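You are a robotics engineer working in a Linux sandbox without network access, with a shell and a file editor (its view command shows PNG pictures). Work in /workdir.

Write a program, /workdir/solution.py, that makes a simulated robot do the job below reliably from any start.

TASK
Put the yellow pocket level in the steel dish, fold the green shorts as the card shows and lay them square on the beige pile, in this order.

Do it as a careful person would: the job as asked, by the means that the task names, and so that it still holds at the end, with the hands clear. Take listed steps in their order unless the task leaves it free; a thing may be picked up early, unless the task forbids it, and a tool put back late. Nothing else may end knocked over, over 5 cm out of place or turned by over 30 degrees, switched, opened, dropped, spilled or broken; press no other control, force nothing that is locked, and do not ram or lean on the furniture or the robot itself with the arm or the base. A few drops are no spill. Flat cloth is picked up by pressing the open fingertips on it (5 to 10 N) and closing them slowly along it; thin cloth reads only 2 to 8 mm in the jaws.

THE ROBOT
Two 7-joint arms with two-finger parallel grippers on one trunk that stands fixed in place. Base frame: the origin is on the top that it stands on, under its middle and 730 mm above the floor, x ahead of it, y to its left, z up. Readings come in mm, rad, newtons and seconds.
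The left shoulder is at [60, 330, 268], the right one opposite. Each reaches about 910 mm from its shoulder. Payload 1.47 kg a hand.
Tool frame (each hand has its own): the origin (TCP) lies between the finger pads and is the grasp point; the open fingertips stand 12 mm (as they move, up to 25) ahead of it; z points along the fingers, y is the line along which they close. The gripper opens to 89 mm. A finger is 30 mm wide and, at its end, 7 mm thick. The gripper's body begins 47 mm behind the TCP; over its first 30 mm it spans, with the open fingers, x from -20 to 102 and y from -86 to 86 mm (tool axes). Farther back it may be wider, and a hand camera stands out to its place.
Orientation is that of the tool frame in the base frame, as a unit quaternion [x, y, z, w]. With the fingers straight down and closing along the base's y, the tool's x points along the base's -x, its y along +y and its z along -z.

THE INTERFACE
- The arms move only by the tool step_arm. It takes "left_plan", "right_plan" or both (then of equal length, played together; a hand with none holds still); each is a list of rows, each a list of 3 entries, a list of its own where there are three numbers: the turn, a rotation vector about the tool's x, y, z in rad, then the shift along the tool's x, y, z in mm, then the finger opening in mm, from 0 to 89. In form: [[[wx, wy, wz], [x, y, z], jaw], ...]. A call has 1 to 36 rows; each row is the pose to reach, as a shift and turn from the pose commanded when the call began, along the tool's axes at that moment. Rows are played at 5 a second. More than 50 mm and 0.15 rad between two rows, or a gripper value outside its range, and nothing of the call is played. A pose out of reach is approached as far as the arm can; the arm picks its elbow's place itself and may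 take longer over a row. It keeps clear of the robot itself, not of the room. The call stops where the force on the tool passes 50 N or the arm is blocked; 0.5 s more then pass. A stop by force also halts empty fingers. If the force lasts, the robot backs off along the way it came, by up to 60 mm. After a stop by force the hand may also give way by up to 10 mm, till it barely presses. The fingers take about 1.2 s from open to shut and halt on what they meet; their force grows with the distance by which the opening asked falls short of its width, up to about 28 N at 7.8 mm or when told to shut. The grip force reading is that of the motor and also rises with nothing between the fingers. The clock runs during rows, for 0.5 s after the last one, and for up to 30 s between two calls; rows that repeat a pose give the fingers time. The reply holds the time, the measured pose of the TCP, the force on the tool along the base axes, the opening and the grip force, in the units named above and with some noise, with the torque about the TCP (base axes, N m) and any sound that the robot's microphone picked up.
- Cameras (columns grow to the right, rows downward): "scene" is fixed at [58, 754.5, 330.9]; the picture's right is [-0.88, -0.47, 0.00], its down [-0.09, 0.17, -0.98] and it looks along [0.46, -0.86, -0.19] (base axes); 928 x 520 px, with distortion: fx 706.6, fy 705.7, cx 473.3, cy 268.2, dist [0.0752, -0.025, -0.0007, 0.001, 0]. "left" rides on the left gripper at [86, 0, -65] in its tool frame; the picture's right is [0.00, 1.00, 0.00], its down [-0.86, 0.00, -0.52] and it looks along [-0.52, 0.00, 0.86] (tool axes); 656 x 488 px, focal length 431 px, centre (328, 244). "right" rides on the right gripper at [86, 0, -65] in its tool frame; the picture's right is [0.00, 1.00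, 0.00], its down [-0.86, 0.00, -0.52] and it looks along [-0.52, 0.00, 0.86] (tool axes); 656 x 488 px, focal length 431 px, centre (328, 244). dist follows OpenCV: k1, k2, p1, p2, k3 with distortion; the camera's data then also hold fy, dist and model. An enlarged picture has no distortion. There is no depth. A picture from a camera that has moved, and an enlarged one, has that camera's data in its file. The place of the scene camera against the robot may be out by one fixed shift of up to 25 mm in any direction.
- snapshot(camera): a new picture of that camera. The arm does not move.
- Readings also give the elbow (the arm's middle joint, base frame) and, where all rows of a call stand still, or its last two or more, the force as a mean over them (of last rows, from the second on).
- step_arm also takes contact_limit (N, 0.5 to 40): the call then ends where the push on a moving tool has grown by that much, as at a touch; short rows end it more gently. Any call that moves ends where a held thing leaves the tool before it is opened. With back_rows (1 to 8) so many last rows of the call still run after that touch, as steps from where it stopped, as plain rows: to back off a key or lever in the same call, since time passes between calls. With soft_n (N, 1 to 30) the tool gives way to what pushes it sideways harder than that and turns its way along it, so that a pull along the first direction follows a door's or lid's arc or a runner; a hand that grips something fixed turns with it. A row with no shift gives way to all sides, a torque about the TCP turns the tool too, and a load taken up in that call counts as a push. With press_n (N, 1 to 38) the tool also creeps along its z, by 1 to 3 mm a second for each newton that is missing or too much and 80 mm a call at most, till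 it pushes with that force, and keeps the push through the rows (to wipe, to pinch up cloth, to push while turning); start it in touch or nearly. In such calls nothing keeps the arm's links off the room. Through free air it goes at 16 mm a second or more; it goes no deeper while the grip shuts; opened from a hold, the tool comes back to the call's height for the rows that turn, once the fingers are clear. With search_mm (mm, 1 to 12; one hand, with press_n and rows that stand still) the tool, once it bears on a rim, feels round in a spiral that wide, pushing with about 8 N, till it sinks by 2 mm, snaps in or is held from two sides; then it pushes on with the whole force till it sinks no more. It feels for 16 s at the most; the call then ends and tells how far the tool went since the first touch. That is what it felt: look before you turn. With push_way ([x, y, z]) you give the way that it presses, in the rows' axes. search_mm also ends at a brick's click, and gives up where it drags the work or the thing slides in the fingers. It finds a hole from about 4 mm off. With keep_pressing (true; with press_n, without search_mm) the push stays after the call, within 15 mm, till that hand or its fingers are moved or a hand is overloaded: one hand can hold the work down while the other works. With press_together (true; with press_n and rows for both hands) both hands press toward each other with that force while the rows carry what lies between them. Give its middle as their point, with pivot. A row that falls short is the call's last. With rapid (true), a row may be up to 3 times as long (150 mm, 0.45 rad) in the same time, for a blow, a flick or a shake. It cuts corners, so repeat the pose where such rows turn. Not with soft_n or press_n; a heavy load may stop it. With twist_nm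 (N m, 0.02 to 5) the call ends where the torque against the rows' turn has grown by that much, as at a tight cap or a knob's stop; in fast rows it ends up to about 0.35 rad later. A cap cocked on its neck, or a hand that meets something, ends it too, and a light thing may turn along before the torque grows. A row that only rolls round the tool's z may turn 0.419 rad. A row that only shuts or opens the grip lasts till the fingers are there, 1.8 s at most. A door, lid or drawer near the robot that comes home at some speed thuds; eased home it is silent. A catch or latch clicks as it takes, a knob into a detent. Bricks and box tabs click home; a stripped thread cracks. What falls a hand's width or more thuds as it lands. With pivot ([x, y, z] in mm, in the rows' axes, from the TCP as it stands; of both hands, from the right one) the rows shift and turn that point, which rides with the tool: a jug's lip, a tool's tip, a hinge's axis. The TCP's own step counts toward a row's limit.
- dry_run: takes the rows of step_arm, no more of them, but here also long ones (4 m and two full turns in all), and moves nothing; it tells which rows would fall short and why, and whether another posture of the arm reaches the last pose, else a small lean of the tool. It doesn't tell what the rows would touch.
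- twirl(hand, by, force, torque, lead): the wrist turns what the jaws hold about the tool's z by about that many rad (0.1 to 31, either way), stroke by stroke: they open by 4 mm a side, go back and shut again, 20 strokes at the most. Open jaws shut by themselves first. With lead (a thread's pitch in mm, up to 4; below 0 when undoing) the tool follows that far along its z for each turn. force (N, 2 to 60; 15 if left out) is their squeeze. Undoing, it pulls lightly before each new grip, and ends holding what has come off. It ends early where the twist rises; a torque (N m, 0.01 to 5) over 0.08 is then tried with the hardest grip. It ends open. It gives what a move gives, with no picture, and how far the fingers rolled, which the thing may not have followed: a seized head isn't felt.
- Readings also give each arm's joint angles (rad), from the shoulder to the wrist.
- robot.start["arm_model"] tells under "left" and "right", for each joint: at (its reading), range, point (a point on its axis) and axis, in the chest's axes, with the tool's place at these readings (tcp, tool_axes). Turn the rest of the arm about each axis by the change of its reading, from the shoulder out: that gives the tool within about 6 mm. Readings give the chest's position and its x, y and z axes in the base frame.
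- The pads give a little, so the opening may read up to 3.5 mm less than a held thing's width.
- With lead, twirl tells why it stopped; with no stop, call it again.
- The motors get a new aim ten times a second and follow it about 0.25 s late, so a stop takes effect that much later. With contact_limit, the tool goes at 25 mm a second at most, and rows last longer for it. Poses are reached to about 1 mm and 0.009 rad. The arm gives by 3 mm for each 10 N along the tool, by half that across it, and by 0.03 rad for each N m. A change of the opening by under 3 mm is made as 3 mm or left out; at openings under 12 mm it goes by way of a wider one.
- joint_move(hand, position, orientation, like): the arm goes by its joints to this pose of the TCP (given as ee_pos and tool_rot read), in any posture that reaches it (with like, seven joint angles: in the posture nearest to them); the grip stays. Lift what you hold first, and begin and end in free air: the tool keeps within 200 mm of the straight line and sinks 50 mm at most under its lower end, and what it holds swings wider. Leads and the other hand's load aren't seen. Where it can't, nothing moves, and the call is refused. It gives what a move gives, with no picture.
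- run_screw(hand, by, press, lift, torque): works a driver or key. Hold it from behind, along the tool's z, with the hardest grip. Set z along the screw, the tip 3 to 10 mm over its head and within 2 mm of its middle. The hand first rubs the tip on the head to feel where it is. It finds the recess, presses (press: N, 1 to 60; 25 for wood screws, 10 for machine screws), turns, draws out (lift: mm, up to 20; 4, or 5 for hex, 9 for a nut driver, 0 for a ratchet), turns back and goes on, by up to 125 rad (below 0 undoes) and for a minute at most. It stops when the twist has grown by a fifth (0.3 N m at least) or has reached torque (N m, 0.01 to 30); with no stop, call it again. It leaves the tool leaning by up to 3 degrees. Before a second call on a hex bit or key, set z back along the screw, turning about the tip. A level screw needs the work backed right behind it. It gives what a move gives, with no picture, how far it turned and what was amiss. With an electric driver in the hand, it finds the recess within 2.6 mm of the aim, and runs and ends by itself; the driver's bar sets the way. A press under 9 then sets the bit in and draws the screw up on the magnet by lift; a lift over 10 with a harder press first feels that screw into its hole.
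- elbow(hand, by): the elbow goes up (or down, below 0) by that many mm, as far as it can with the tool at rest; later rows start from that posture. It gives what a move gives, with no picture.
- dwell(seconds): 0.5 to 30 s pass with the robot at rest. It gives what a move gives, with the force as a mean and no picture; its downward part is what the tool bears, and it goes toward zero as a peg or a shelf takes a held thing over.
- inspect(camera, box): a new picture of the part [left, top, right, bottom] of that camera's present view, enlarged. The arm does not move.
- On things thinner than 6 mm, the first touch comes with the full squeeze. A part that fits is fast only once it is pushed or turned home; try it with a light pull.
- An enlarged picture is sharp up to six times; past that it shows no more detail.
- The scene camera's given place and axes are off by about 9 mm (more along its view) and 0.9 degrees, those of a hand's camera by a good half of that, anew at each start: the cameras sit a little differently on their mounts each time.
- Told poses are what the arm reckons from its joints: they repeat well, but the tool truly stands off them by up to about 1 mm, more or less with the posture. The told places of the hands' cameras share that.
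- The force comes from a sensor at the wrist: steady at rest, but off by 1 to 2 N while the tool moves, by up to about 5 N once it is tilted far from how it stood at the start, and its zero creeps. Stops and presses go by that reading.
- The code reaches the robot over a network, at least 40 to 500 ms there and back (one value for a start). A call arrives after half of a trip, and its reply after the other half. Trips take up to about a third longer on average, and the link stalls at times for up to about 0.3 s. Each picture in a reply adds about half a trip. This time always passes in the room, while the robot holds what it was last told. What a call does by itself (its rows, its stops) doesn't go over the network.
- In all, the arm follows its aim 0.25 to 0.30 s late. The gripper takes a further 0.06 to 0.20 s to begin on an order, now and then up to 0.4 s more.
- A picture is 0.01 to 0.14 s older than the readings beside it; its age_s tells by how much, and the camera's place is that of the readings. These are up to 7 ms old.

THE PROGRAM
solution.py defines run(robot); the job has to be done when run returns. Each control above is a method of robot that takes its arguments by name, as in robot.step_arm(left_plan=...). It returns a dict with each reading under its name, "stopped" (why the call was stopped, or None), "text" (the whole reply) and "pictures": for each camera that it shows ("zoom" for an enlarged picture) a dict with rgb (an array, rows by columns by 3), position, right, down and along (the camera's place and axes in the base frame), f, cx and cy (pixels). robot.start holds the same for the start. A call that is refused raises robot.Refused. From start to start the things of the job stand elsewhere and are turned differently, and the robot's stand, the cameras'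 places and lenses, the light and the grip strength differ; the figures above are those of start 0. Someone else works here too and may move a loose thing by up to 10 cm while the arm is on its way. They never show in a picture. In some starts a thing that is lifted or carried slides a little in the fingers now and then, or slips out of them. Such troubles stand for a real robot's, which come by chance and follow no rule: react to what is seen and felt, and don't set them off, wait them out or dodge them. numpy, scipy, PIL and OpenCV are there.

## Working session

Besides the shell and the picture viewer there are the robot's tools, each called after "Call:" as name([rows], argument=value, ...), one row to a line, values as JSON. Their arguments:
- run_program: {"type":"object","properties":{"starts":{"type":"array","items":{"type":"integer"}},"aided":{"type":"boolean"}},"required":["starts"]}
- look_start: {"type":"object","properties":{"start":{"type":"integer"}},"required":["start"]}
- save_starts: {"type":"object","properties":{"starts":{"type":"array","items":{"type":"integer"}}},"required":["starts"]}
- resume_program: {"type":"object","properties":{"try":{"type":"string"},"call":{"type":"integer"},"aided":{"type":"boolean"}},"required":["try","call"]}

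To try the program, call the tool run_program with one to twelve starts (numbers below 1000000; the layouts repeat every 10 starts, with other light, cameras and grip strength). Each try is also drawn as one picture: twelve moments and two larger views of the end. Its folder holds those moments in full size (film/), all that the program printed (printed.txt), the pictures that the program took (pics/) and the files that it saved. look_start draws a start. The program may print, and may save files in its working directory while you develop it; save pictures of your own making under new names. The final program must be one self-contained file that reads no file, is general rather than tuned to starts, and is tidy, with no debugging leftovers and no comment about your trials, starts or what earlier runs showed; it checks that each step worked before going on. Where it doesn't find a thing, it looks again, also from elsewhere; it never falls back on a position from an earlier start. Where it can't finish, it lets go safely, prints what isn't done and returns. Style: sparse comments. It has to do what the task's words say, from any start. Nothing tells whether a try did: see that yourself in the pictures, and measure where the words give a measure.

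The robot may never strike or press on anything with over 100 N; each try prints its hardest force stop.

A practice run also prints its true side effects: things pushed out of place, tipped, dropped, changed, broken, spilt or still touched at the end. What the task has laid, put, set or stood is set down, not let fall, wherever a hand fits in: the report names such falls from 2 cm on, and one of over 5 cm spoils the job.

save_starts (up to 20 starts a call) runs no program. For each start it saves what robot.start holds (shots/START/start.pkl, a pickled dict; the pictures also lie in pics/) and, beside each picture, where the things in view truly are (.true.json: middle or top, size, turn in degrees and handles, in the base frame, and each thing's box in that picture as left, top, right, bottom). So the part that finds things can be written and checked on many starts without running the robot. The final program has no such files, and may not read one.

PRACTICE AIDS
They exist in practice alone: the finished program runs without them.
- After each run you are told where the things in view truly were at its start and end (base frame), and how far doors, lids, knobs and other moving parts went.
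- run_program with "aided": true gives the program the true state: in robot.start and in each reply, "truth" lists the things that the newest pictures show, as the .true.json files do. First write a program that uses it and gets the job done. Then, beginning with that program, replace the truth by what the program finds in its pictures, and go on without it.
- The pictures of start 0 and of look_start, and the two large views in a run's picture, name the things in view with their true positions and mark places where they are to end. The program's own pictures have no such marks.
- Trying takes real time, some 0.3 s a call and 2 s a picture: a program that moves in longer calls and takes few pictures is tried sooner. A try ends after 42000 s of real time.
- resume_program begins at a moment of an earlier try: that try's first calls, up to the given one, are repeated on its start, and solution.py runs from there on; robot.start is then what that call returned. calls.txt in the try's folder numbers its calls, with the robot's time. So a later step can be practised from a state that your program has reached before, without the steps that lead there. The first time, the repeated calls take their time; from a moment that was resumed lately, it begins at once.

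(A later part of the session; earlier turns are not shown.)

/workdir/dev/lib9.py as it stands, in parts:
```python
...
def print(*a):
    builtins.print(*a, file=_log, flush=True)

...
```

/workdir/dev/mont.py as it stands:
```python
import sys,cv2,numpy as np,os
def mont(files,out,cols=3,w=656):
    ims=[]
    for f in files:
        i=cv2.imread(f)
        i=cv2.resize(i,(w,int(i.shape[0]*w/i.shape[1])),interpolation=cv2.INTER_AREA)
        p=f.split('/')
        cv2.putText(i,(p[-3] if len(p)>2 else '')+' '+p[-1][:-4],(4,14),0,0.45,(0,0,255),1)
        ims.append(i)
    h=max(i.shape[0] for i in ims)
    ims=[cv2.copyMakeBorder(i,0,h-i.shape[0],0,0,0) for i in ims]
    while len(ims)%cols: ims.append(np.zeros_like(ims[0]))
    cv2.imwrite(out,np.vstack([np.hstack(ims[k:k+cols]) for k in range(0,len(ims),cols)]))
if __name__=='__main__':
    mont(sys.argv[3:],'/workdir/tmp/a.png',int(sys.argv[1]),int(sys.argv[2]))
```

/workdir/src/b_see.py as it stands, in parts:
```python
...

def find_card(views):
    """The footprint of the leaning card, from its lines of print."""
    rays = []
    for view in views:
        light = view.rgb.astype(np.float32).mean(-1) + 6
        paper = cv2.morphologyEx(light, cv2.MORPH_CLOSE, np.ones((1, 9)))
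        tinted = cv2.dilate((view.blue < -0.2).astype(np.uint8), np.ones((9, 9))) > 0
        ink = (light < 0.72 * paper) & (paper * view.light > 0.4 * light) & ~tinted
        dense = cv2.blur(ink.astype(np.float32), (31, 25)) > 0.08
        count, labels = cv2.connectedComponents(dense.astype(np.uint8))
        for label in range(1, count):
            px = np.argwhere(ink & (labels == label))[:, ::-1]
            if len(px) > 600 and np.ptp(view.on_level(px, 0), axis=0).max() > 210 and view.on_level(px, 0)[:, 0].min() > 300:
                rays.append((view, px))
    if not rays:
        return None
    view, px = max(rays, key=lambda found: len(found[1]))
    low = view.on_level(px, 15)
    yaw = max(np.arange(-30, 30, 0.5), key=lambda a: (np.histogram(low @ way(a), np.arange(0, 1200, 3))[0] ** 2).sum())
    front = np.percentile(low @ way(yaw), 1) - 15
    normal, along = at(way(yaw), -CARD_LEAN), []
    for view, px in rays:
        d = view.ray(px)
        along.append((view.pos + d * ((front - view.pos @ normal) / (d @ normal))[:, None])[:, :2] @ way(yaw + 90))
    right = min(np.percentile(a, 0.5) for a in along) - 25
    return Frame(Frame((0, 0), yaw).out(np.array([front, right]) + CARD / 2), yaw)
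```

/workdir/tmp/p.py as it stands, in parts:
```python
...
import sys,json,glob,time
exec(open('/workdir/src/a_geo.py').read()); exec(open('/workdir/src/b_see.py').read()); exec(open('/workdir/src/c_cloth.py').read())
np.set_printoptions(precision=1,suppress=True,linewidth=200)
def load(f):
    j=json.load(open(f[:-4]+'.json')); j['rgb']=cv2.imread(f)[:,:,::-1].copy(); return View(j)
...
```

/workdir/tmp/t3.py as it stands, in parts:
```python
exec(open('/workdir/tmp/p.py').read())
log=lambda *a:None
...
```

Call:
run_program(starts=[30,31,32,33,34,35,36,37,38,39,28,29], aided=true)

```text
start 30: the program ran to its end; ended at 212 s after 106 calls; force stops 0; side effects: none; picture: runs/023_start30/film.png
truly, at the start (base frame, mm): yellow pocket level middle [279.0, -401.0, 16.0], turned 145.0 degrees; steel dish top [407.0, -601.0, 4.0], turned -113.0 degrees; green work shorts middle [326.0, -117.0, 27.0], its own corners (two of the hem, then the upper outer ends) [[300.0, -87.0, 1.0], [252.0, -182.0, 1.0], [446.0, -187.0, 2.0], [377.0, -58.0, 1.0]], the middle of its top edge [436.0, -36.0, 1.0], 24% lying open; folding card middle [612.0, 145.0, 130.0], turned -95.0 degrees; folded beige shorts middle [345.0, 255.0, 24.0], turned -95.0 degrees; folded beige shorts middle [325.0, 249.0, 8.0], turned -97.0 degrees
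truly, at the end (base frame, mm): yellow pocket level middle [411.0, -607.0, 20.0], turned 155.0 degrees; steel dish top [408.0, -601.0, 4.0], turned -113.0 degrees; green work shorts middle [326.0, -117.0, 27.0], its own corners (two of the hem, then the upper outer ends) [[300.0, -87.0, 1.0], [252.0, -182.0, 1.0], [446.0, -187.0, 2.0], [377.0, -58.0, 1.0]], the middle of its top edge [436.0, -36.0, 1.0], 24% lying open; steel dish middle [408.0, -601.0, 10.0], turned -113.0 degrees
Starting the shorts over: a hand can't get to its place
Not done: the shorts are not folded neatly on the pile

start 31: the program ran to its end; ended at 309 s after 158 calls; force stops 0; side effects: none; picture: runs/023_start31/film.png
truly, at the start (base frame, mm): yellow pocket level middle [373.0, -72.0, 16.0], turned -42.0 degrees; steel dish top [140.0, -160.0, 4.0], turned -80.0 degrees; green work shorts middle [303.0, 218.0, 27.0], its own corners (two of the hem, then the upper outer ends) [[271.0, 243.0, 1.0], [242.0, 140.0, 1.0], [433.0, 172.0, 2.0], [341.0, 286.0, 1.0]], the middle of its top edge [395.0, 318.0, 1.0], 24% lying open; folding card middle [542.0, 535.0, 130.0], turned -85.0 degrees; steel dish middle [140.0, -160.0, 10.0], turned -80.0 degrees
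truly, at the end (base frame, mm): yellow pocket level middle [152.0, -158.0, 20.0], turned 7.0 degrees; steel dish top [140.0, -160.0, 4.0], turned -80.0 degrees; green work shorts middle [303.0, 218.0, 27.0], its own corners (two of the hem, then the upper outer ends) [[271.0, 243.0, 1.0], [242.0, 140.0, 1.0], [433.0, 172.0, 2.0], [341.0, 286.0, 1.0]], the middle of its top edge [395.0, 318.0, 1.0], 24% lying open; steel dish middle [140.0, -160.0, 10.0], turned -80.0 degrees; folding card middle [542.0, 535.0, 130.0], turned -85.0 degrees; folded beige shorts middle [227.0, 604.0, 24.0], turned -95.0 degrees; folded beige shorts middle [207.0, 599.0, 8.0], turned -98.0 degrees

start 32: the program ran to its end; ended at 276 s after 160 calls; force stops 0; side effects: none; picture: runs/023_start32/film.png
truly, at the start (base frame, mm): yellow pocket level middle [344.0, -123.0, 16.0], turned -94.0 degrees; green work shorts middle [338.0, 154.0, 27.0], its own corners (two of the hem, then the upper outer ends) [[308.0, 180.0, 1.0], [273.0, 79.0, 1.0], [465.0, 100.0, 2.0], [381.0, 219.0, 1.0]], the middle of its top edge [436.0, 248.0, 1.0], 24% lying open; steel dish middle [266.0, -310.0, 10.0], turned -64.0 degrees
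truly, at the end (base frame, mm): yellow pocket level middle [271.0, -322.0, 20.0], turned -155.0 degrees; steel dish top [266.0, -310.0, 4.0], turned -64.0 degrees; green work shorts middle [338.0, 154.0, 27.0], its own corners (two of the hem, then the upper outer ends) [[308.0, 180.0, 1.0], [273.0, 79.0, 1.0], [465.0, 100.0, 2.0], [380.0, 219.0, 1.0]], the middle of its top edge [436.0, 248.0, 1.0], 24% lying open; steel dish middle [266.0, -310.0, 10.0], turned -64.0 degrees; folded beige shorts middle [326.0, 499.0, 24.0], turned -104.0 degrees; folded beige shorts middle [312.0, 501.0, 8.0], turned -107.0 degrees; folding card middle [626.0, 423.0, 130.0], turned -94.0 degrees

start 33: the program ran to its end; ended at 294 s after 171 calls; force stops 0; side effects: none; picture: runs/023_start33/film.png
truly, at the start (base frame, mm): yellow pocket level middle [227.0, -83.0, 16.0], turned 154.0 degrees; steel dish top [318.0, -234.0, 4.0], turned -178.0 degrees; green work shorts middle [294.0, 156.0, 27.0], its own corners (two of the hem, then the upper outer ends) [[269.0, 187.0, 1.0], [220.0, 92.0, 1.0], [413.0, 85.0, 2.0], [346.0, 215.0, 1.0]], the middle of its top edge [405.0, 236.0, 1.0], 24% lying open; steel dish middle [318.0, -234.0, 10.0], turned -178.0 degrees; folding card middle [622.0, 508.0, 130.0], turned -87.0 degrees; folded beige shorts middle [355.0, 509.0, 24.0], turned -98.0 degrees; folded beige shorts middle [337.0, 506.0, 8.0], turned -100.0 degrees
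truly, at the end (base frame, mm): yellow pocket level middle [321.0, -240.0, 20.0], turned 90.0 degrees; steel dish top [318.0, -234.0, 4.0], turned -178.0 degrees; green work shorts middle [294.0, 156.0, 27.0], its own corners (two of the hem, then the upper outer ends) [[269.0, 187.0, 1.0], [220.0, 92.0, 1.0], [413.0, 85.0, 2.0], [346.0, 215.0, 1.0]], the middle of its top edge [405.0, 236.0, 1.0], 24% lying open; steel dish middle [318.0, -234.0, 10.0], turned -178.0 degrees; folded beige shorts middle [355.0, 509.0, 24.0], turned -98.0 degrees; folded beige shorts middle [337.0, 506.0, 8.0], turned -100.0 degrees

start 34: the program ran to its end; ended at 41 s after 24 calls; force stops 0; side effects: none; picture: runs/023_start34/film.png
truly, at the start (base frame, mm): yellow pocket level middle [241.0, -124.0, 16.0], turned 55.0 degrees; steel dish top [386.0, -208.0, 4.0], turned -106.0 degrees; green work shorts middle [293.0, 217.0, 27.0], its own corners (two of the hem, then the upper outer ends) [[263.0, 243.0, 1.0], [228.0, 143.0, 1.0], [420.0, 162.0, 2.0], [336.0, 282.0, 1.0]], the middle of its top edge [391.0, 311.0, 1.0], 24% lying open; steel dish middle [386.0, -208.0, 10.0], turned -106.0 degrees
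truly, at the end (base frame, mm): yellow pocket level middle [241.0, -124.0, 16.0], turned 55.0 degrees; steel dish top [386.0, -208.0, 4.0], turned -106.0 degrees; green work shorts middle [293.0, 217.0, 27.0], its own corners (two of the hem, then the upper outer ends) [[263.0, 243.0, 1.0], [228.0, 143.0, 1.0], [420.0, 162.0, 2.0], [336.0, 282.0, 1.0]], the middle of its top edge [391.0, 311.0, 1.0], 24% lying open; folding card middle [561.0, 528.0, 130.0], turned -87.0 degrees; folded beige shorts middle [202.0, 597.0, 24.0], turned -67.0 degrees; folded beige shorts middle [181.0, 593.0, 8.0], turned -70.0 degrees
Not done: the card, the dish and the pile were not all found

start 35: the program ran to its end; ended at 293 s after 158 calls; force stops 0; side effects: none; picture: runs/023_start35/film.png
truly, at the start (base frame, mm): yellow pocket level middle [417.0, -161.0, 16.0], turned 72.0 degrees; steel dish top [186.0, -99.0, 4.0], turned 114.0 degrees; green work shorts middle [339.0, 148.0, 27.0], its own corners (two of the hem, then the upper outer ends) [[314.0, 179.0, 1.0], [264.0, 85.0, 1.0], [458.0, 76.0, 2.0], [392.0, 206.0, 1.0]], the middle of its top edge [451.0, 227.0, 1.0], 24% lying open; steel dish middle [186.0, -99.0, 10.0], turned 114.0 degrees
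truly, at the end (base frame, mm): yellow pocket level middle [195.0, -108.0, 20.0], turned 25.0 degrees; steel dish top [186.0, -99.0, 4.0], turned 114.0 degrees; green work shorts middle [339.0, 148.0, 27.0], its own corners (two of the hem, then the upper outer ends) [[314.0, 179.0, 1.0], [264.0, 85.0, 1.0], [458.0, 76.0, 2.0], [392.0, 206.0, 1.0]], the middle of its top edge [451.0, 227.0, 1.0], 24% lying open; steel dish middle [186.0, -99.0, 10.0], turned 114.0 degrees

start 36: the program ran to its end; ended at 118 s after 95 calls; force stops 0; side effects: finds dish tipped; picture: runs/023_start36/film.png
truly, at the start (base frame, mm): yellow pocket level middle [276.0, -66.0, 16.0], turned -144.0 degrees; steel dish top [323.0, -267.0, 4.0], turned -109.0 degrees; green work shorts middle [302.0, 158.0, 27.0], its own corners (two of the hem, then the upper outer ends) [[271.0, 183.0, 1.0], [240.0, 81.0, 1.0], [432.0, 109.0, 2.0], [342.0, 224.0, 1.0]], the middle of its top edge [396.0, 256.0, 1.0], 24% lying open; steel dish middle [323.0, -267.0, 10.0], turned -109.0 degrees
truly, at the end (base frame, mm): yellow pocket level middle [325.0, -329.0, 16.0], turned 160.0 degrees; steel dish top [-232.0, -1050.0, -681.0], turned -90.0 degrees; green work shorts middle [302.0, 158.0, 27.0], its own corners (two of the hem, then the upper outer ends) [[271.0, 183.0, 1.0], [240.0, 81.0, 1.0], [432.0, 109.0, 2.0], [342.0, 224.0, 1.0]], the middle of its top edge [396.0, 256.0, 1.0], 24% lying open
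Not done: no hand reaches the level

start 37: the program ran to its end; ended at 42 s after 23 calls; force stops 0; side effects: none; picture: runs/023_start37/film.png
truly, at the start (base frame, mm): yellow pocket level middle [198.0, -185.0, 16.0], turned -168.0 degrees; steel dish top [331.0, -230.0, 4.0], turned -153.0 degrees; green work shorts middle [361.0, 179.0, 27.0], its own corners (two of the hem, then the upper outer ends) [[331.0, 205.0, 1.0], [298.0, 104.0, 1.0], [490.0, 128.0, 2.0], [403.0, 245.0, 1.0]], the middle of its top edge [457.0, 275.0, 1.0], 24% lying open; steel dish middle [331.0, -230.0, 10.0], turned -153.0 degrees
truly, at the end (base frame, mm): yellow pocket level middle [198.0, -185.0, 16.0], turned -168.0 degrees; steel dish top [331.0, -230.0, 4.0], turned -153.0 degrees; green work shorts middle [361.0, 179.0, 27.0], its own corners (two of the hem, then the upper outer ends) [[331.0, 205.0, 1.0], [298.0, 104.0, 1.0], [490.0, 128.0, 2.0], [403.0, 245.0, 1.0]], the middle of its top edge [457.0, 275.0, 1.0], 24% lying open; folded beige shorts middle [310.0, 507.0, 24.0], turned -94.0 degrees; folded beige shorts middle [289.0, 501.0, 8.0], turned -97.0 degrees
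Not done: the card, the dish and the pile were not all found

start 38: the program ran to its end; ended at 133 s after 113 calls; force stops 0; side effects: none; picture: runs/023_start38/film.png
truly, at the start (base frame, mm): yellow pocket level middle [147.0, -170.0, 16.0], turned -135.0 degrees; steel dish top [400.0, -306.0, 4.0], turned -91.0 degrees; green work shorts middle [338.0, -16.0, 27.0], its own corners (two of the hem, then the upper outer ends) [[306.0, 8.0, 1.0], [281.0, -96.0, 1.0], [470.0, -57.0, 2.0], [374.0, 53.0, 1.0]], the middle of its top edge [426.0, 88.0, 1.0], 24% lying open; steel dish middle [400.0, -306.0, 10.0], turned -91.0 degrees; folding card middle [620.0, 200.0, 130.0], turned -90.0 degrees
truly, at the end (base frame, mm): yellow pocket level middle [147.0, -170.0, 16.0], turned -135.0 degrees; steel dish top [400.0, -306.0, 4.0], turned -91.0 degrees; green work shorts middle [338.0, -16.0, 27.0], its own corners (two of the hem, then the upper outer ends) [[306.0, 8.0, 1.0], [281.0, -96.0, 1.0], [470.0, -57.0, 2.0], [374.0, 53.0, 1.0]], the middle of its top edge [426.0, 88.0, 1.0], 24% lying open; folded beige shorts middle [369.0, 318.0, 24.0], turned -90.0 degrees; folded beige shorts middle [350.0, 304.0, 8.0], turned -93.0 degrees; steel dish middle [400.0, -306.0, 10.0], turned -91.0 degrees
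Not done: the level won't go into the dish

start 39: the program ran to its end; ended at 184 s after 121 calls; force stops 0; side effects: finds dish tipped; picture: runs/023_start39/film.png
truly, at the start (base frame, mm): yellow pocket level middle [61.0, -172.0, 16.0], turned 145.0 degrees; steel dish top [313.0, -265.0, 4.0], turned -80.0 degrees; green work shorts middle [316.0, 119.0, 27.0], its own corners (two of the hem, then the upper outer ends) [[280.0, 135.0, 1.0], [277.0, 29.0, 1.0], [454.0, 106.0, 2.0], [337.0, 194.0, 1.0]], the middle of its top edge [381.0, 239.0, 1.0], 24% lying open; steel dish middle [313.0, -265.0, 10.0], turned -80.0 degrees
truly, at the end (base frame, mm): yellow pocket level middle [494.0, -409.0, 16.0], turned 8.0 degrees; green work shorts middle [316.0, 119.0, 27.0], its own corners (two of the hem, then the upper outer ends) [[280.0, 135.0, 1.0], [277.0, 29.0, 1.0], [454.0, 106.0, 2.0], [337.0, 194.0, 1.0]], the middle of its top edge [381.0, 239.0, 1.0], 24% lying open
Not done: no hand reaches the level

start 28: the program ran to its end; ended at 140 s after 114 calls; force stops 0; side effects: none; picture: runs/023_start28/film.png
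truly, at the start (base frame, mm): yellow pocket level middle [147.0, -170.0, 16.0], turned -135.0 degrees; steel dish top [400.0, -306.0, 4.0], turned -91.0 degrees; green work shorts middle [338.0, -16.0, 27.0], its own corners (two of the hem, then the upper outer ends) [[306.0, 8.0, 1.0], [281.0, -96.0, 1.0], [470.0, -57.0, 2.0], [374.0, 53.0, 1.0]], the middle of its top edge [426.0, 88.0, 1.0], 24% lying open; steel dish middle [400.0, -306.0, 10.0], turned -91.0 degrees; folding card middle [620.0, 200.0, 130.0], turned -90.0 degrees; folded beige shorts middle [369.0, 318.0, 24.0], turned -90.0 degrees
truly, at the end (base frame, mm): yellow pocket level middle [147.0, -170.0, 16.0], turned -135.0 degrees; steel dish top [400.0, -306.0, 4.0], turned -91.0 degrees; green work shorts middle [338.0, -16.0, 27.0], its own corners (two of the hem, then the upper outer ends) [[306.0, 8.0, 1.0], [281.0, -96.0, 1.0], [470.0, -57.0, 2.0], [374.0, 53.0, 1.0]], the middle of its top edge [426.0, 88.0, 1.0], 24% lying open; folded beige shorts middle [369.0, 318.0, 24.0], turned -90.0 degrees; folded beige shorts middle [350.0, 305.0, 8.0], turned -93.0 degrees; steel dish middle [400.0, -306.0, 10.0], turned -91.0 degrees
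Not done: the level won't go into the dish

start 29: the program ran to its end; ended at 275 s after 159 calls; force stops 0; side effects: none; picture: runs/023_start29/film.png
truly, at the start (base frame, mm): yellow pocket level middle [61.0, -172.0, 16.0], turned 145.0 degrees; steel dish top [313.0, -265.0, 4.0], turned -80.0 degrees; green work shorts middle [316.0, 119.0, 27.0], its own corners (two of the hem, then the upper outer ends) [[280.0, 135.0, 1.0], [277.0, 29.0, 1.0], [454.0, 106.0, 2.0], [337.0, 194.0, 1.0]], the middle of its top edge [381.0, 239.0, 1.0], 24% lying open; steel dish middle [313.0, -265.0, 10.0], turned -80.0 degrees
truly, at the end (base frame, mm): yellow pocket level middle [321.0, -275.0, 20.0], turned 10.0 degrees; steel dish top [313.0, -265.0, 4.0], turned -80.0 degrees; green work shorts middle [316.0, 119.0, 27.0], its own corners (two of the hem, then the upper outer ends) [[280.0, 135.0, 1.0], [277.0, 29.0, 1.0], [454.0, 106.0, 2.0], [337.0, 194.0, 1.0]], the middle of its top edge [381.0, 239.0, 1.0], 24% lying open; steel dish middle [313.0, -265.0, 10.0], turned -80.0 degrees; folded beige shorts middle [306.0, 510.0, 24.0], turned -81.0 degrees; folded beige shorts middle [291.0, 500.0, 8.0], turned -83.0 degrees; folding card middle [616.0, 419.0, 130.0], turned -86.0 degrees
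```

```bash
cd /workdir; for s in 36 39; do echo "=== $s"; grep -vE "   q|dish centre" runs/023_start$s/log.txt | cut -c1-240 | head -34; done; for s in 34 37; do echo "=== $s"; grep -v "   q" runs/023_start$s/log.txt | cut -c1-200 | head -20; done; echo == 38; grep -vE "dish centre" runs/023_start38/log.txt | cut -c1-280 | head -24
```

```text
=== 36
variant {}
   dish score 0.154
   pile miss 1.1
survey (563,533,-2.0) (322,-274,160.0) (75,764,-7.9) (280,-70,36.1) [314.3  71.5]
calibrate left [-3.1  0.3] [array([309. , 147.7]), array([312.4, 144.9])] [array([313.9,  70.8, 579.9]), array([314.6,  71.5, 580. ])]
calibrate right [0.  0.7] [array([274.9, -63.8]), array([275.7, -64.5])] [array([ 290.3, -149.1,  579.3]), array([ 291. , -150.2,  579.2])]
   dish score 0.151
level (280,-71,35.8) dish (322,-272,160.0) [153.4 115.9]
      T yellow pocke centre=[276,-66,16] yaw=-144
      T steel dish top=[323,-267,4] yaw=-109
   level gripped t=42.5 real=145 | r [272, -66, 29] g18.1 F[0.0, -0.2, 0.1]
   !! stopped in row 1 (right hand): the force on the tool changed by as much as was asked; the commanded pose now lies on the row's line, as far along as the tool got
   level carried t=47.1 real=168 | r [322, -271, 45] g18.1 F[-0.2, 0.2, 0.7]
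   dish score 0.119
level (323,-271,159.1) dish (318,-332,160.0) [9.2 8.1]
      T yellow pocke centre=[324,-272,16] yaw=159
      T steel dish top=[317,-333,4] yaw=-110
   level gripped t=63.3 real=224 | r [321, -269, 30] g20.7 F[-0.7, 0.2, 2.2]
   level carried t=66.8 real=241 | r [319, -333, 32] g20.7 F[0.0, 0.0, -2.0]
   dish score 0.032
   dish score 0.018
   dish score 0.017
   dish score 0.065
level (324,-330,160.2) dish (8,-6,95.0) [341.9 399.7]
      T yellow pocke centre=[325,-329,16] yaw=160
   ?? right hand would fall short: row 6, 7, 8 (row 6: the arm would meet the robot's body; short by 6.0 mm and 0.035 rad; no clear posture reaches the last pose from here)
   ?? right hand would fall short: row 9, 10, 11, 12, 13, 14 (row 9: the arm would meet the robot's body; short by 9.0 mm and 1.239 rad; no clear posture reaches the last pose from here)
   ?? right hand would fall short: row 9, 10, 11 (row 9: the arm would meet the robot's body; short by 54.0 mm and 0.419 rad; no clear posture reaches the last pose from here)
   ?? right hand would fall short: row 6, 7 (row 6: the arm would meet the robot's body; short by 85.0 mm and 0.087 rad; no clear posture reaches the last pose from here)
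   ?? right hand would fall short: row 6, 7 (row 6: the arm would meet the robot's body; short by 68.0 mm and 0.157 rad; no clear posture reaches the last pose from here)
   ?? right hand would fall short: row 6, 7, 8 (row 6: the arm would meet the robot's body; short by 5.0 mm and 0.017 rad; no clear posture reaches the last pose from here)
   ?? right hand would fall short: row 6, 7 (row 6: the arm would meet the robot's body; short by 86.0 mm and 0.087 rad; no clear posture reaches the last pose from here)
   ?? right hand would fall short: row 7, 8, 9 (row 7: the arm would meet the robot's body; short by 21.0 mm and 0.122 rad; no clear posture reaches the last pose from here)
   !! refused it found no way there; nothing moved
=== 39
variant {}
   dish score 0.154
   pile miss 27.8
   pile miss 1.4
survey (611,407,4.0) (322,-272,10.0) (149,640,9.9) (65,-168,144.4) [334.3  60.2]
calibrate left [ 0.7 -3.5] [array([331.3, 115.5]), array([327.2, 112.7])] [array([333.8,  59.3, 580.1]), array([334.5,  59.9, 580.2])]
calibrate right [3.6 2. ] [array([  53.7, -167.9]), array([  59.3, -166.4])] [array([ 289.2, -167.2,  579.7]), array([ 290.4, -167.5,  579. ])]
   dish score 0.163
level (61,-172,144.4) dish (324,-274,10.0) [232.1 170.9]
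      T yellow pocke centre=[61,-172,16] yaw=145
      T steel dish top=[313,-265,4] yaw=-80
   level gripped t=49.3 real=169 | r [65, -173, 30] g18.0 F[-0.1, 0.2, -0.2]
   !! stopped in row 1 (right hand): the force on the tool changed by as much as was asked; the commanded pose now lies on the row's line, as far along as the tool got
   level carried t=55.8 real=196 | r [324, -274, 52] g18.0 F[0.2, -0.1, 0.4]
   dish score 0.131
level (326,-276,15.6) dish (380,-328,15.0) [14.4 15. ]
      T yellow pocke centre=[326,-276,16] yaw=15
      T steel dish top=[380,-325,4] yaw=-74
   level gripped t=74.8 real=262 | r [333, -275, 29] g20.9 F[-0.3, 0.2, 0.3]
   level carried t=78.8 real=283 | r [392, -325, 32] g20.9 F[0.1, 0.2, -1.9]
   dish score 0.112
level (382,-326,15.6) dish (434,-376,15.0) [12.4 12.4]
      T yellow pocke centre=[383,-325,16] yaw=15
      T steel dish top=[436,-372,4] yaw=-75
   level gripped t=98.4 real=340 | r [391, -325, 29] g20.9 F[0.2, 0.1, 2.2]
   level carried t=102.2 real=355 | r [446, -372, 32] g20.9 F[0.0, 0.3, -1.9]
   dish score 0.105
level (437,-373,14.9) dish (490,-422,15.0) [11.1 12.6]
      T yellow pocke centre=[437,-373,16] yaw=15
      T steel dish top=[491,-420,4] yaw=-75
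   level gripped t=121.8 real=421 | r [444, -373, 29] g20.9 F[0.2, 0.2, 1.7]
   level carried t=125.5 real=441 | r [502, -420, 31] g20.9 F[0.1, 0.4, -2.2]
   dish score 0.058
   dish score 0.025
=== 34
variant {}
   dish score 0.160
   pile miss 1.5
survey None (378,-210,165.0) (30,686,23.2) (239,-118,56.2) [305.3 203.7]
=== 37
variant {}
   dish score 0.119
   pile miss 1.1
survey None (336,-242,115.0) (191,673,-3.6) (194,-188,12.9) [373.1 173.5]
== 38
variant {}
   q ('r', [0, -48, 0, 101, 0, 108, 0])
   dish score 0.161
   q ('l', [64, -28, 3, 96, -27, 98, 59])
   pile miss 2.3
   q ('l', [-77, -32, 1, 98, 32, 104, -66])
survey (624,199,0.0) (400,-316,0.0) (248,469,0.6) (145,-171,44.0) [344.4 -26.9]
   q ('l', [30, -25, 0, 109, 27, 80, -60])
   q ('l', [66, -21, 3, 104, -28, 85, 69])
calibrate left [2.4 9.8] [array([355.2, -31.9]), array([362.6, -19.6])] [array([344.2,  -0.5, 579.9]), array([345.1,   0.3, 580.2])]
   q ('r', [-2, -41, -1, 116, 31, 105, -85])
   q ('r', [65, -53, 2, 124, -27, 95, 60])
calibrate right [-4.2 -5.3] [array([ 147.7, -172.6]), array([ 138.1, -171.5])] [array([ 290.4, -171.3,  580. ]), array([ 289.8, -172.2,  579.4])]
   q ('r', [5, -61, -1, 150, -3, 61, 5])
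   dish score 0.166
   q ('r', [80, -64, -1, 145, -31, 92, 77])
level (144,-167,45.9) dish (402,-312,0.0) [207.6 227.2]
      T yellow pocke centre=[147,-170,16] yaw=-135
      T steel dish top=[400,-306,4] yaw=-91
   q ('r', [61, -61, 2, 177, 2, 65, 15])
   !! None right hand out of reach, approached as far as the arm can: row 1 (row 1: the arm would meet the robot's body; short by 33.0 mm and 0.017 rad)
   level gripped t=45.6 real=160 | r [146, -166, 62] g2.8 F[-0.1, -0.1, 0.2]
   level carried t=45.6 real=160 | r [146, -166, 62] g2.8 F[-0.1, -0.1, 0.2]
   q ('r', [5, -61, 0, 149, -3, 60, 6])
```

```bash
cd /workdir; for s in 30 31 32 33 35 29; do echo "=== $s"; grep -E "calib|!!|\?\?|place|TROUBLE|survey|== k" runs/023_start$s/log.txt | cut -c1-230 | sed 's/ \[array.*//; s/ t=.*//' | awk '/== k/{printf "%s ",$2; next}{print}'; done; python3 dev/mont.py 4 330 $(ls runs/023_start34/pics/0*left.png | sed -n '2,5p') $(ls runs/023_start37/pics/0*left.png | sed -n '2,5p')
```

```text
=== 30
survey (597,140,-5.0) (410,-604,155.0) (221,415,-4.2) (279,-403,145.8) [ 334.8 -130.8]
calibrate left [ 1.4 -5.3]
calibrate right [-3.  -0.5]
   !! stopped in row 1 (right hand): the force on the tool changed by as much as was asked; the commanded pose now lies on the row's line, as far along as the tool got
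k01A    place [245. -30.] -8 cost 0.9
k02T    place [ 515. -435.] -16 cost 4.1
k03B    place [  95. -300.] 0 cost 1.0
k04H    place [ 500. -330.] -40 cost 33.8
k05C    !! None left hand out of reach, approached as far as the arm can: row 1 (row 1: the arm would meet the other arm; short by 34.0 mm and 0.0 rad)
TROUBLE a hand can't get to its place
=== 31
survey (543,555,5.0) (152,-174,10.0) (124,765,-5.2) (372,-75,138.8) [322.7 203.7]
calibrate left [-1.4  8.5]
calibrate right [-2.1  0.9]
   !! None right hand out of reach, approached as far as the arm can: row 1 (row 1: the arm would meet the robot's body; short by 26.0 mm and 0.017 rad)
k01A    place [305. 285.] 0 cost 0.1
k02T    place [575.   0.] 0 cost 0.0
k03B    place [110. 120.] -8 cost 0.7
k04H    place [575.  15.] 0 cost 2.3
k05C    place [365. 225.] 0 cost 15.7
k06D    place [248.5 215.1] -5 cost 3.9
k07F k08F === 32
survey (630,405,-3.5) (276,-326,25.0) (245,681,-14.0) (348,-132,85.7) [351.5  63.4]
calibrate left [-1.9  7.1]
calibrate right [-5.  -1.1]
   !! stopped in row 1 (right hand): the force on the tool changed by as much as was asked; the commanded pose now lies on the row's line, as far along as the tool got
k01A    place [275. 195.] -8 cost 0.2
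k02T    place [ 590. -120.] 0 cost 0.0
k03B    place [125. -30.] 0 cost 0.1
k04H    place [560. -45.] -8 cost 0.1
k05C    place [395. 180.] -16 cost 29.9
k06D    place [229.1 246. ] -19 cost 2.5
k07F k08F === 33
survey (607,505,3.0) (326,-246,90.0) (238,679,-6.6) (229,-86,154.5) [304.7  66.4]
calibrate left [ 1.8 -6. ]
calibrate right [-1.8  5.6]
k01A    place [290. 210.] -8 cost 0.1
k02T    place [575. -30.] 0 cost 0.0
k03B    place [140.  60.] 0 cost 0.3
k04H    place [590.  45.] 0 cost 2.1
k05C    place [380. 195.] -8 cost 15.7
k06D    place [208.9 243.7] -5 cost 2.2
k07F k08F === 35
survey (639,438,-0.5) (188,-120,25.0) (185,647,17.3) (411,-170,72.1) [336.5  58.3]
calibrate left [-4.6 -1.4]
calibrate right [-4.7 -6.9]
   !! stopped in row 1 (right hand): the force on the tool changed by as much as was asked; the commanded pose now lies on the row's line, as far along as the tool got
k01A    place [290. 210.] -8 cost 0.1
k02T    place [ 590. -105.] 0 cost 0.0
k03B    place [110.  45.] -8 cost 3.0
k04H    place [560. -45.] -8 cost 4.1
k05C    place [380. 195.] -8 cost 24.0
k06D    place [161.6 211.2] 24 cost 2.7
k07F k08F === 29
survey (609,384,4.0) (316,-276,10.0) (149,637,9.8) (58,-176,144.9) [328.7  61.4]
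calibrate left [-5.6 -2.5]
calibrate right [-2.  -0.3]
   !! stopped in row 1 (right hand): the force on the tool changed by as much as was asked; the commanded pose now lies on the row's line, as far along as the tool got
k01A    place [275. 180.] -8 cost 0.2
k02T    place [500.  60.] 16 cost 0.2
k03B    place [ 80. -45.] 16 cost 0.4
k04H    place [560. -90.] -8 cost 2.9
k05C    place [455. -45.] -48 cost 28.1
k06D    place [165.3 219.6] 14 cost 2.5
k07F k08F 
```

View /workdir/tmp/a.png

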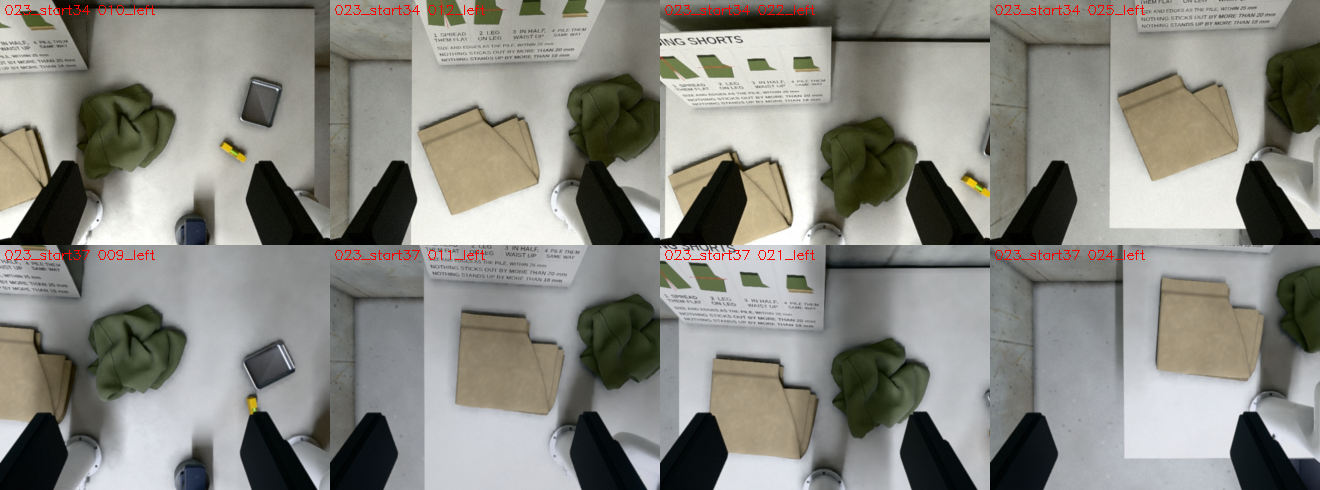

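```bash
cd /workdir; cat > tmp/t4.py <<'E'
exec(open('/workdir/tmp/p.py').read())
log=lambda *a:None
C={0:(612,145,-95),1:(542,535,-85),2:(626,422,-94),3:(622,508,-87),4:(561,528,-87),5:(645,479,-91),6:(570,542,-92),7:(621,500,-93),8:(620,200,-90),9:(616,419,-86)}
src=open('/workdir/src/b_see.py').read(); src=src[src.index('def find_card'):]
sets=[]
for d in sorted(glob.glob('/workdir/runs/02[03]_start*')):
    fl=[f for f in sorted(glob.glob(d+'/pics/0[01]*left.png')) if '000_' not in f][:2]
    if len(fl)==2: sets.append((d[-11:],int(d[-1]),[load(f) for f in fl]))
for thr in sys.argv[1:]:
    exec(src.replace('0.72 *',thr+' *'))
    out=[]
    for d,k,vs in sets:
        c=find_card(vs); out.append('%s:%s'%(d[-2:],'None' if c is None else '%d,%d,%d'%(*(c.origin-C[k][:2]),c.yaw-C[k][2]-90)))
    print(thr,*out)
E
python3 tmp/t4.py 0.72 0.8 0.85 0.9
```

```text
0.72 20:-5,-14,0 21:6,-18,0 22:-9,-19,0 23:3,-8,0 24:-2,-13,0 25:-8,-9,0 26:-3,-11,0 27:0,-1,0 28:-1,14,0 29:-6,-34,0 28:-3,23,0 29:-7,-34,0 30:-15,-4,0 31:0,20,0 32:3,-16,0 33:-14,-2,0 34:None 35:-6,-40,0 36:-6,-9,0 37:None 38:3,-1,0 39:-4,-11,0
0.8 20:-5,-13,0 21:6,-18,0 22:-9,-19,0 23:4,-28,0 24:-2,-15,0 25:-8,-9,0 26:-3,-11,0 27:0,-2,0 28:-3,-8,0 29:-6,-35,0 28:-3,-9,0 29:-7,-35,0 30:-15,-4,0 31:3,-13,0 32:3,-16,0 33:-15,-2,0 34:-7,26,0 35:-6,-40,0 36:-6,-11,0 37:9,66,0 38:3,-1,0 39:-4,-15,0
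0.85 20:-5,-13,0 21:6,-18,0 22:-9,-19,0 23:4,-28,0 24:-2,-15,0 25:-8,-9,0 26:-3,-11,0 27:0,-3,0 28:-3,-8,0 29:-6,-36,0 28:-3,-8,0 29:-7,-35,0 30:-15,-3,0 31:3,-14,0 32:3,-16,0 33:-15,-3,0 34:-5,-8,0 35:-6,-40,0 36:-7,-12,0 37:7,29,0 38:3,-1,0 39:-3,-27,0
0.9 20:-5,-14,0 21:5,-20,0 22:-10,-19,0 23:3,-28,0 24:-2,-14,0 25:-8,-9,0 26:-3,-11,0 27:0,-3,0 28:-3,-8,0 29:-7,-36,0 28:-3,-8,0 29:-7,-36,0 30:-16,-5,0 31:2,-14,0 32:3,-15,0 33:-15,-4,0 34:-5,-11,0 35:-6,-40,0 36:-7,-12,0 37:5,9,0 38:3,-3,0 39:-4,-28,0
```

```bash
cd /workdir; grep -A14 "== k05C" runs/023_start30/log.txt | cut -c1-230; tail -12 runs/023_start30/calls.txt; ls runs/023_start30/film; python3 dev/mont.py 2 640 runs/023_start30/film/1[01]*.png
```

```text
== k05C t=200.0 real=645 area 195723
      T green work s centre=[326,-117,27] own_corners=[[300,-87,1],[252,-182,1],[446,-187,2],[377,-58,1]] top_z=97 lies_open=0.24
spread (519,-346,-40.0) area 195723 widths [234.9 234.7 242.8 242.6] hems [-455.   35. -450.  -35.]
   !! None left hand out of reach, approached as far as the arm can: row 1 (row 1: the arm would meet the other arm; short by 34.0 mm and 0.0 rad)
TROUBLE a hand can't get to its place
END the shorts are not folded neatly on the pile
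95 185.2 s step_arm
96 189.7 s step_arm
97 192.1 s step_arm
98 193.6 s step_arm
99 196.5 s joint_move
100 200.0 s joint_move
101 200.3 s snapshot
102 203.2 s joint_move
103 206.8 s joint_move
104 209.2 s step_arm
105 211.1 s step_arm
106 212.2 s step_arm
00_0s.png
01_22s.png
02_36s.png
03_53s.png
04_65s.png
05_85s.png
06_99s.png
07_120s.png
08_135s.png
09_162s.png
10_183s.png
11_212s.png
```

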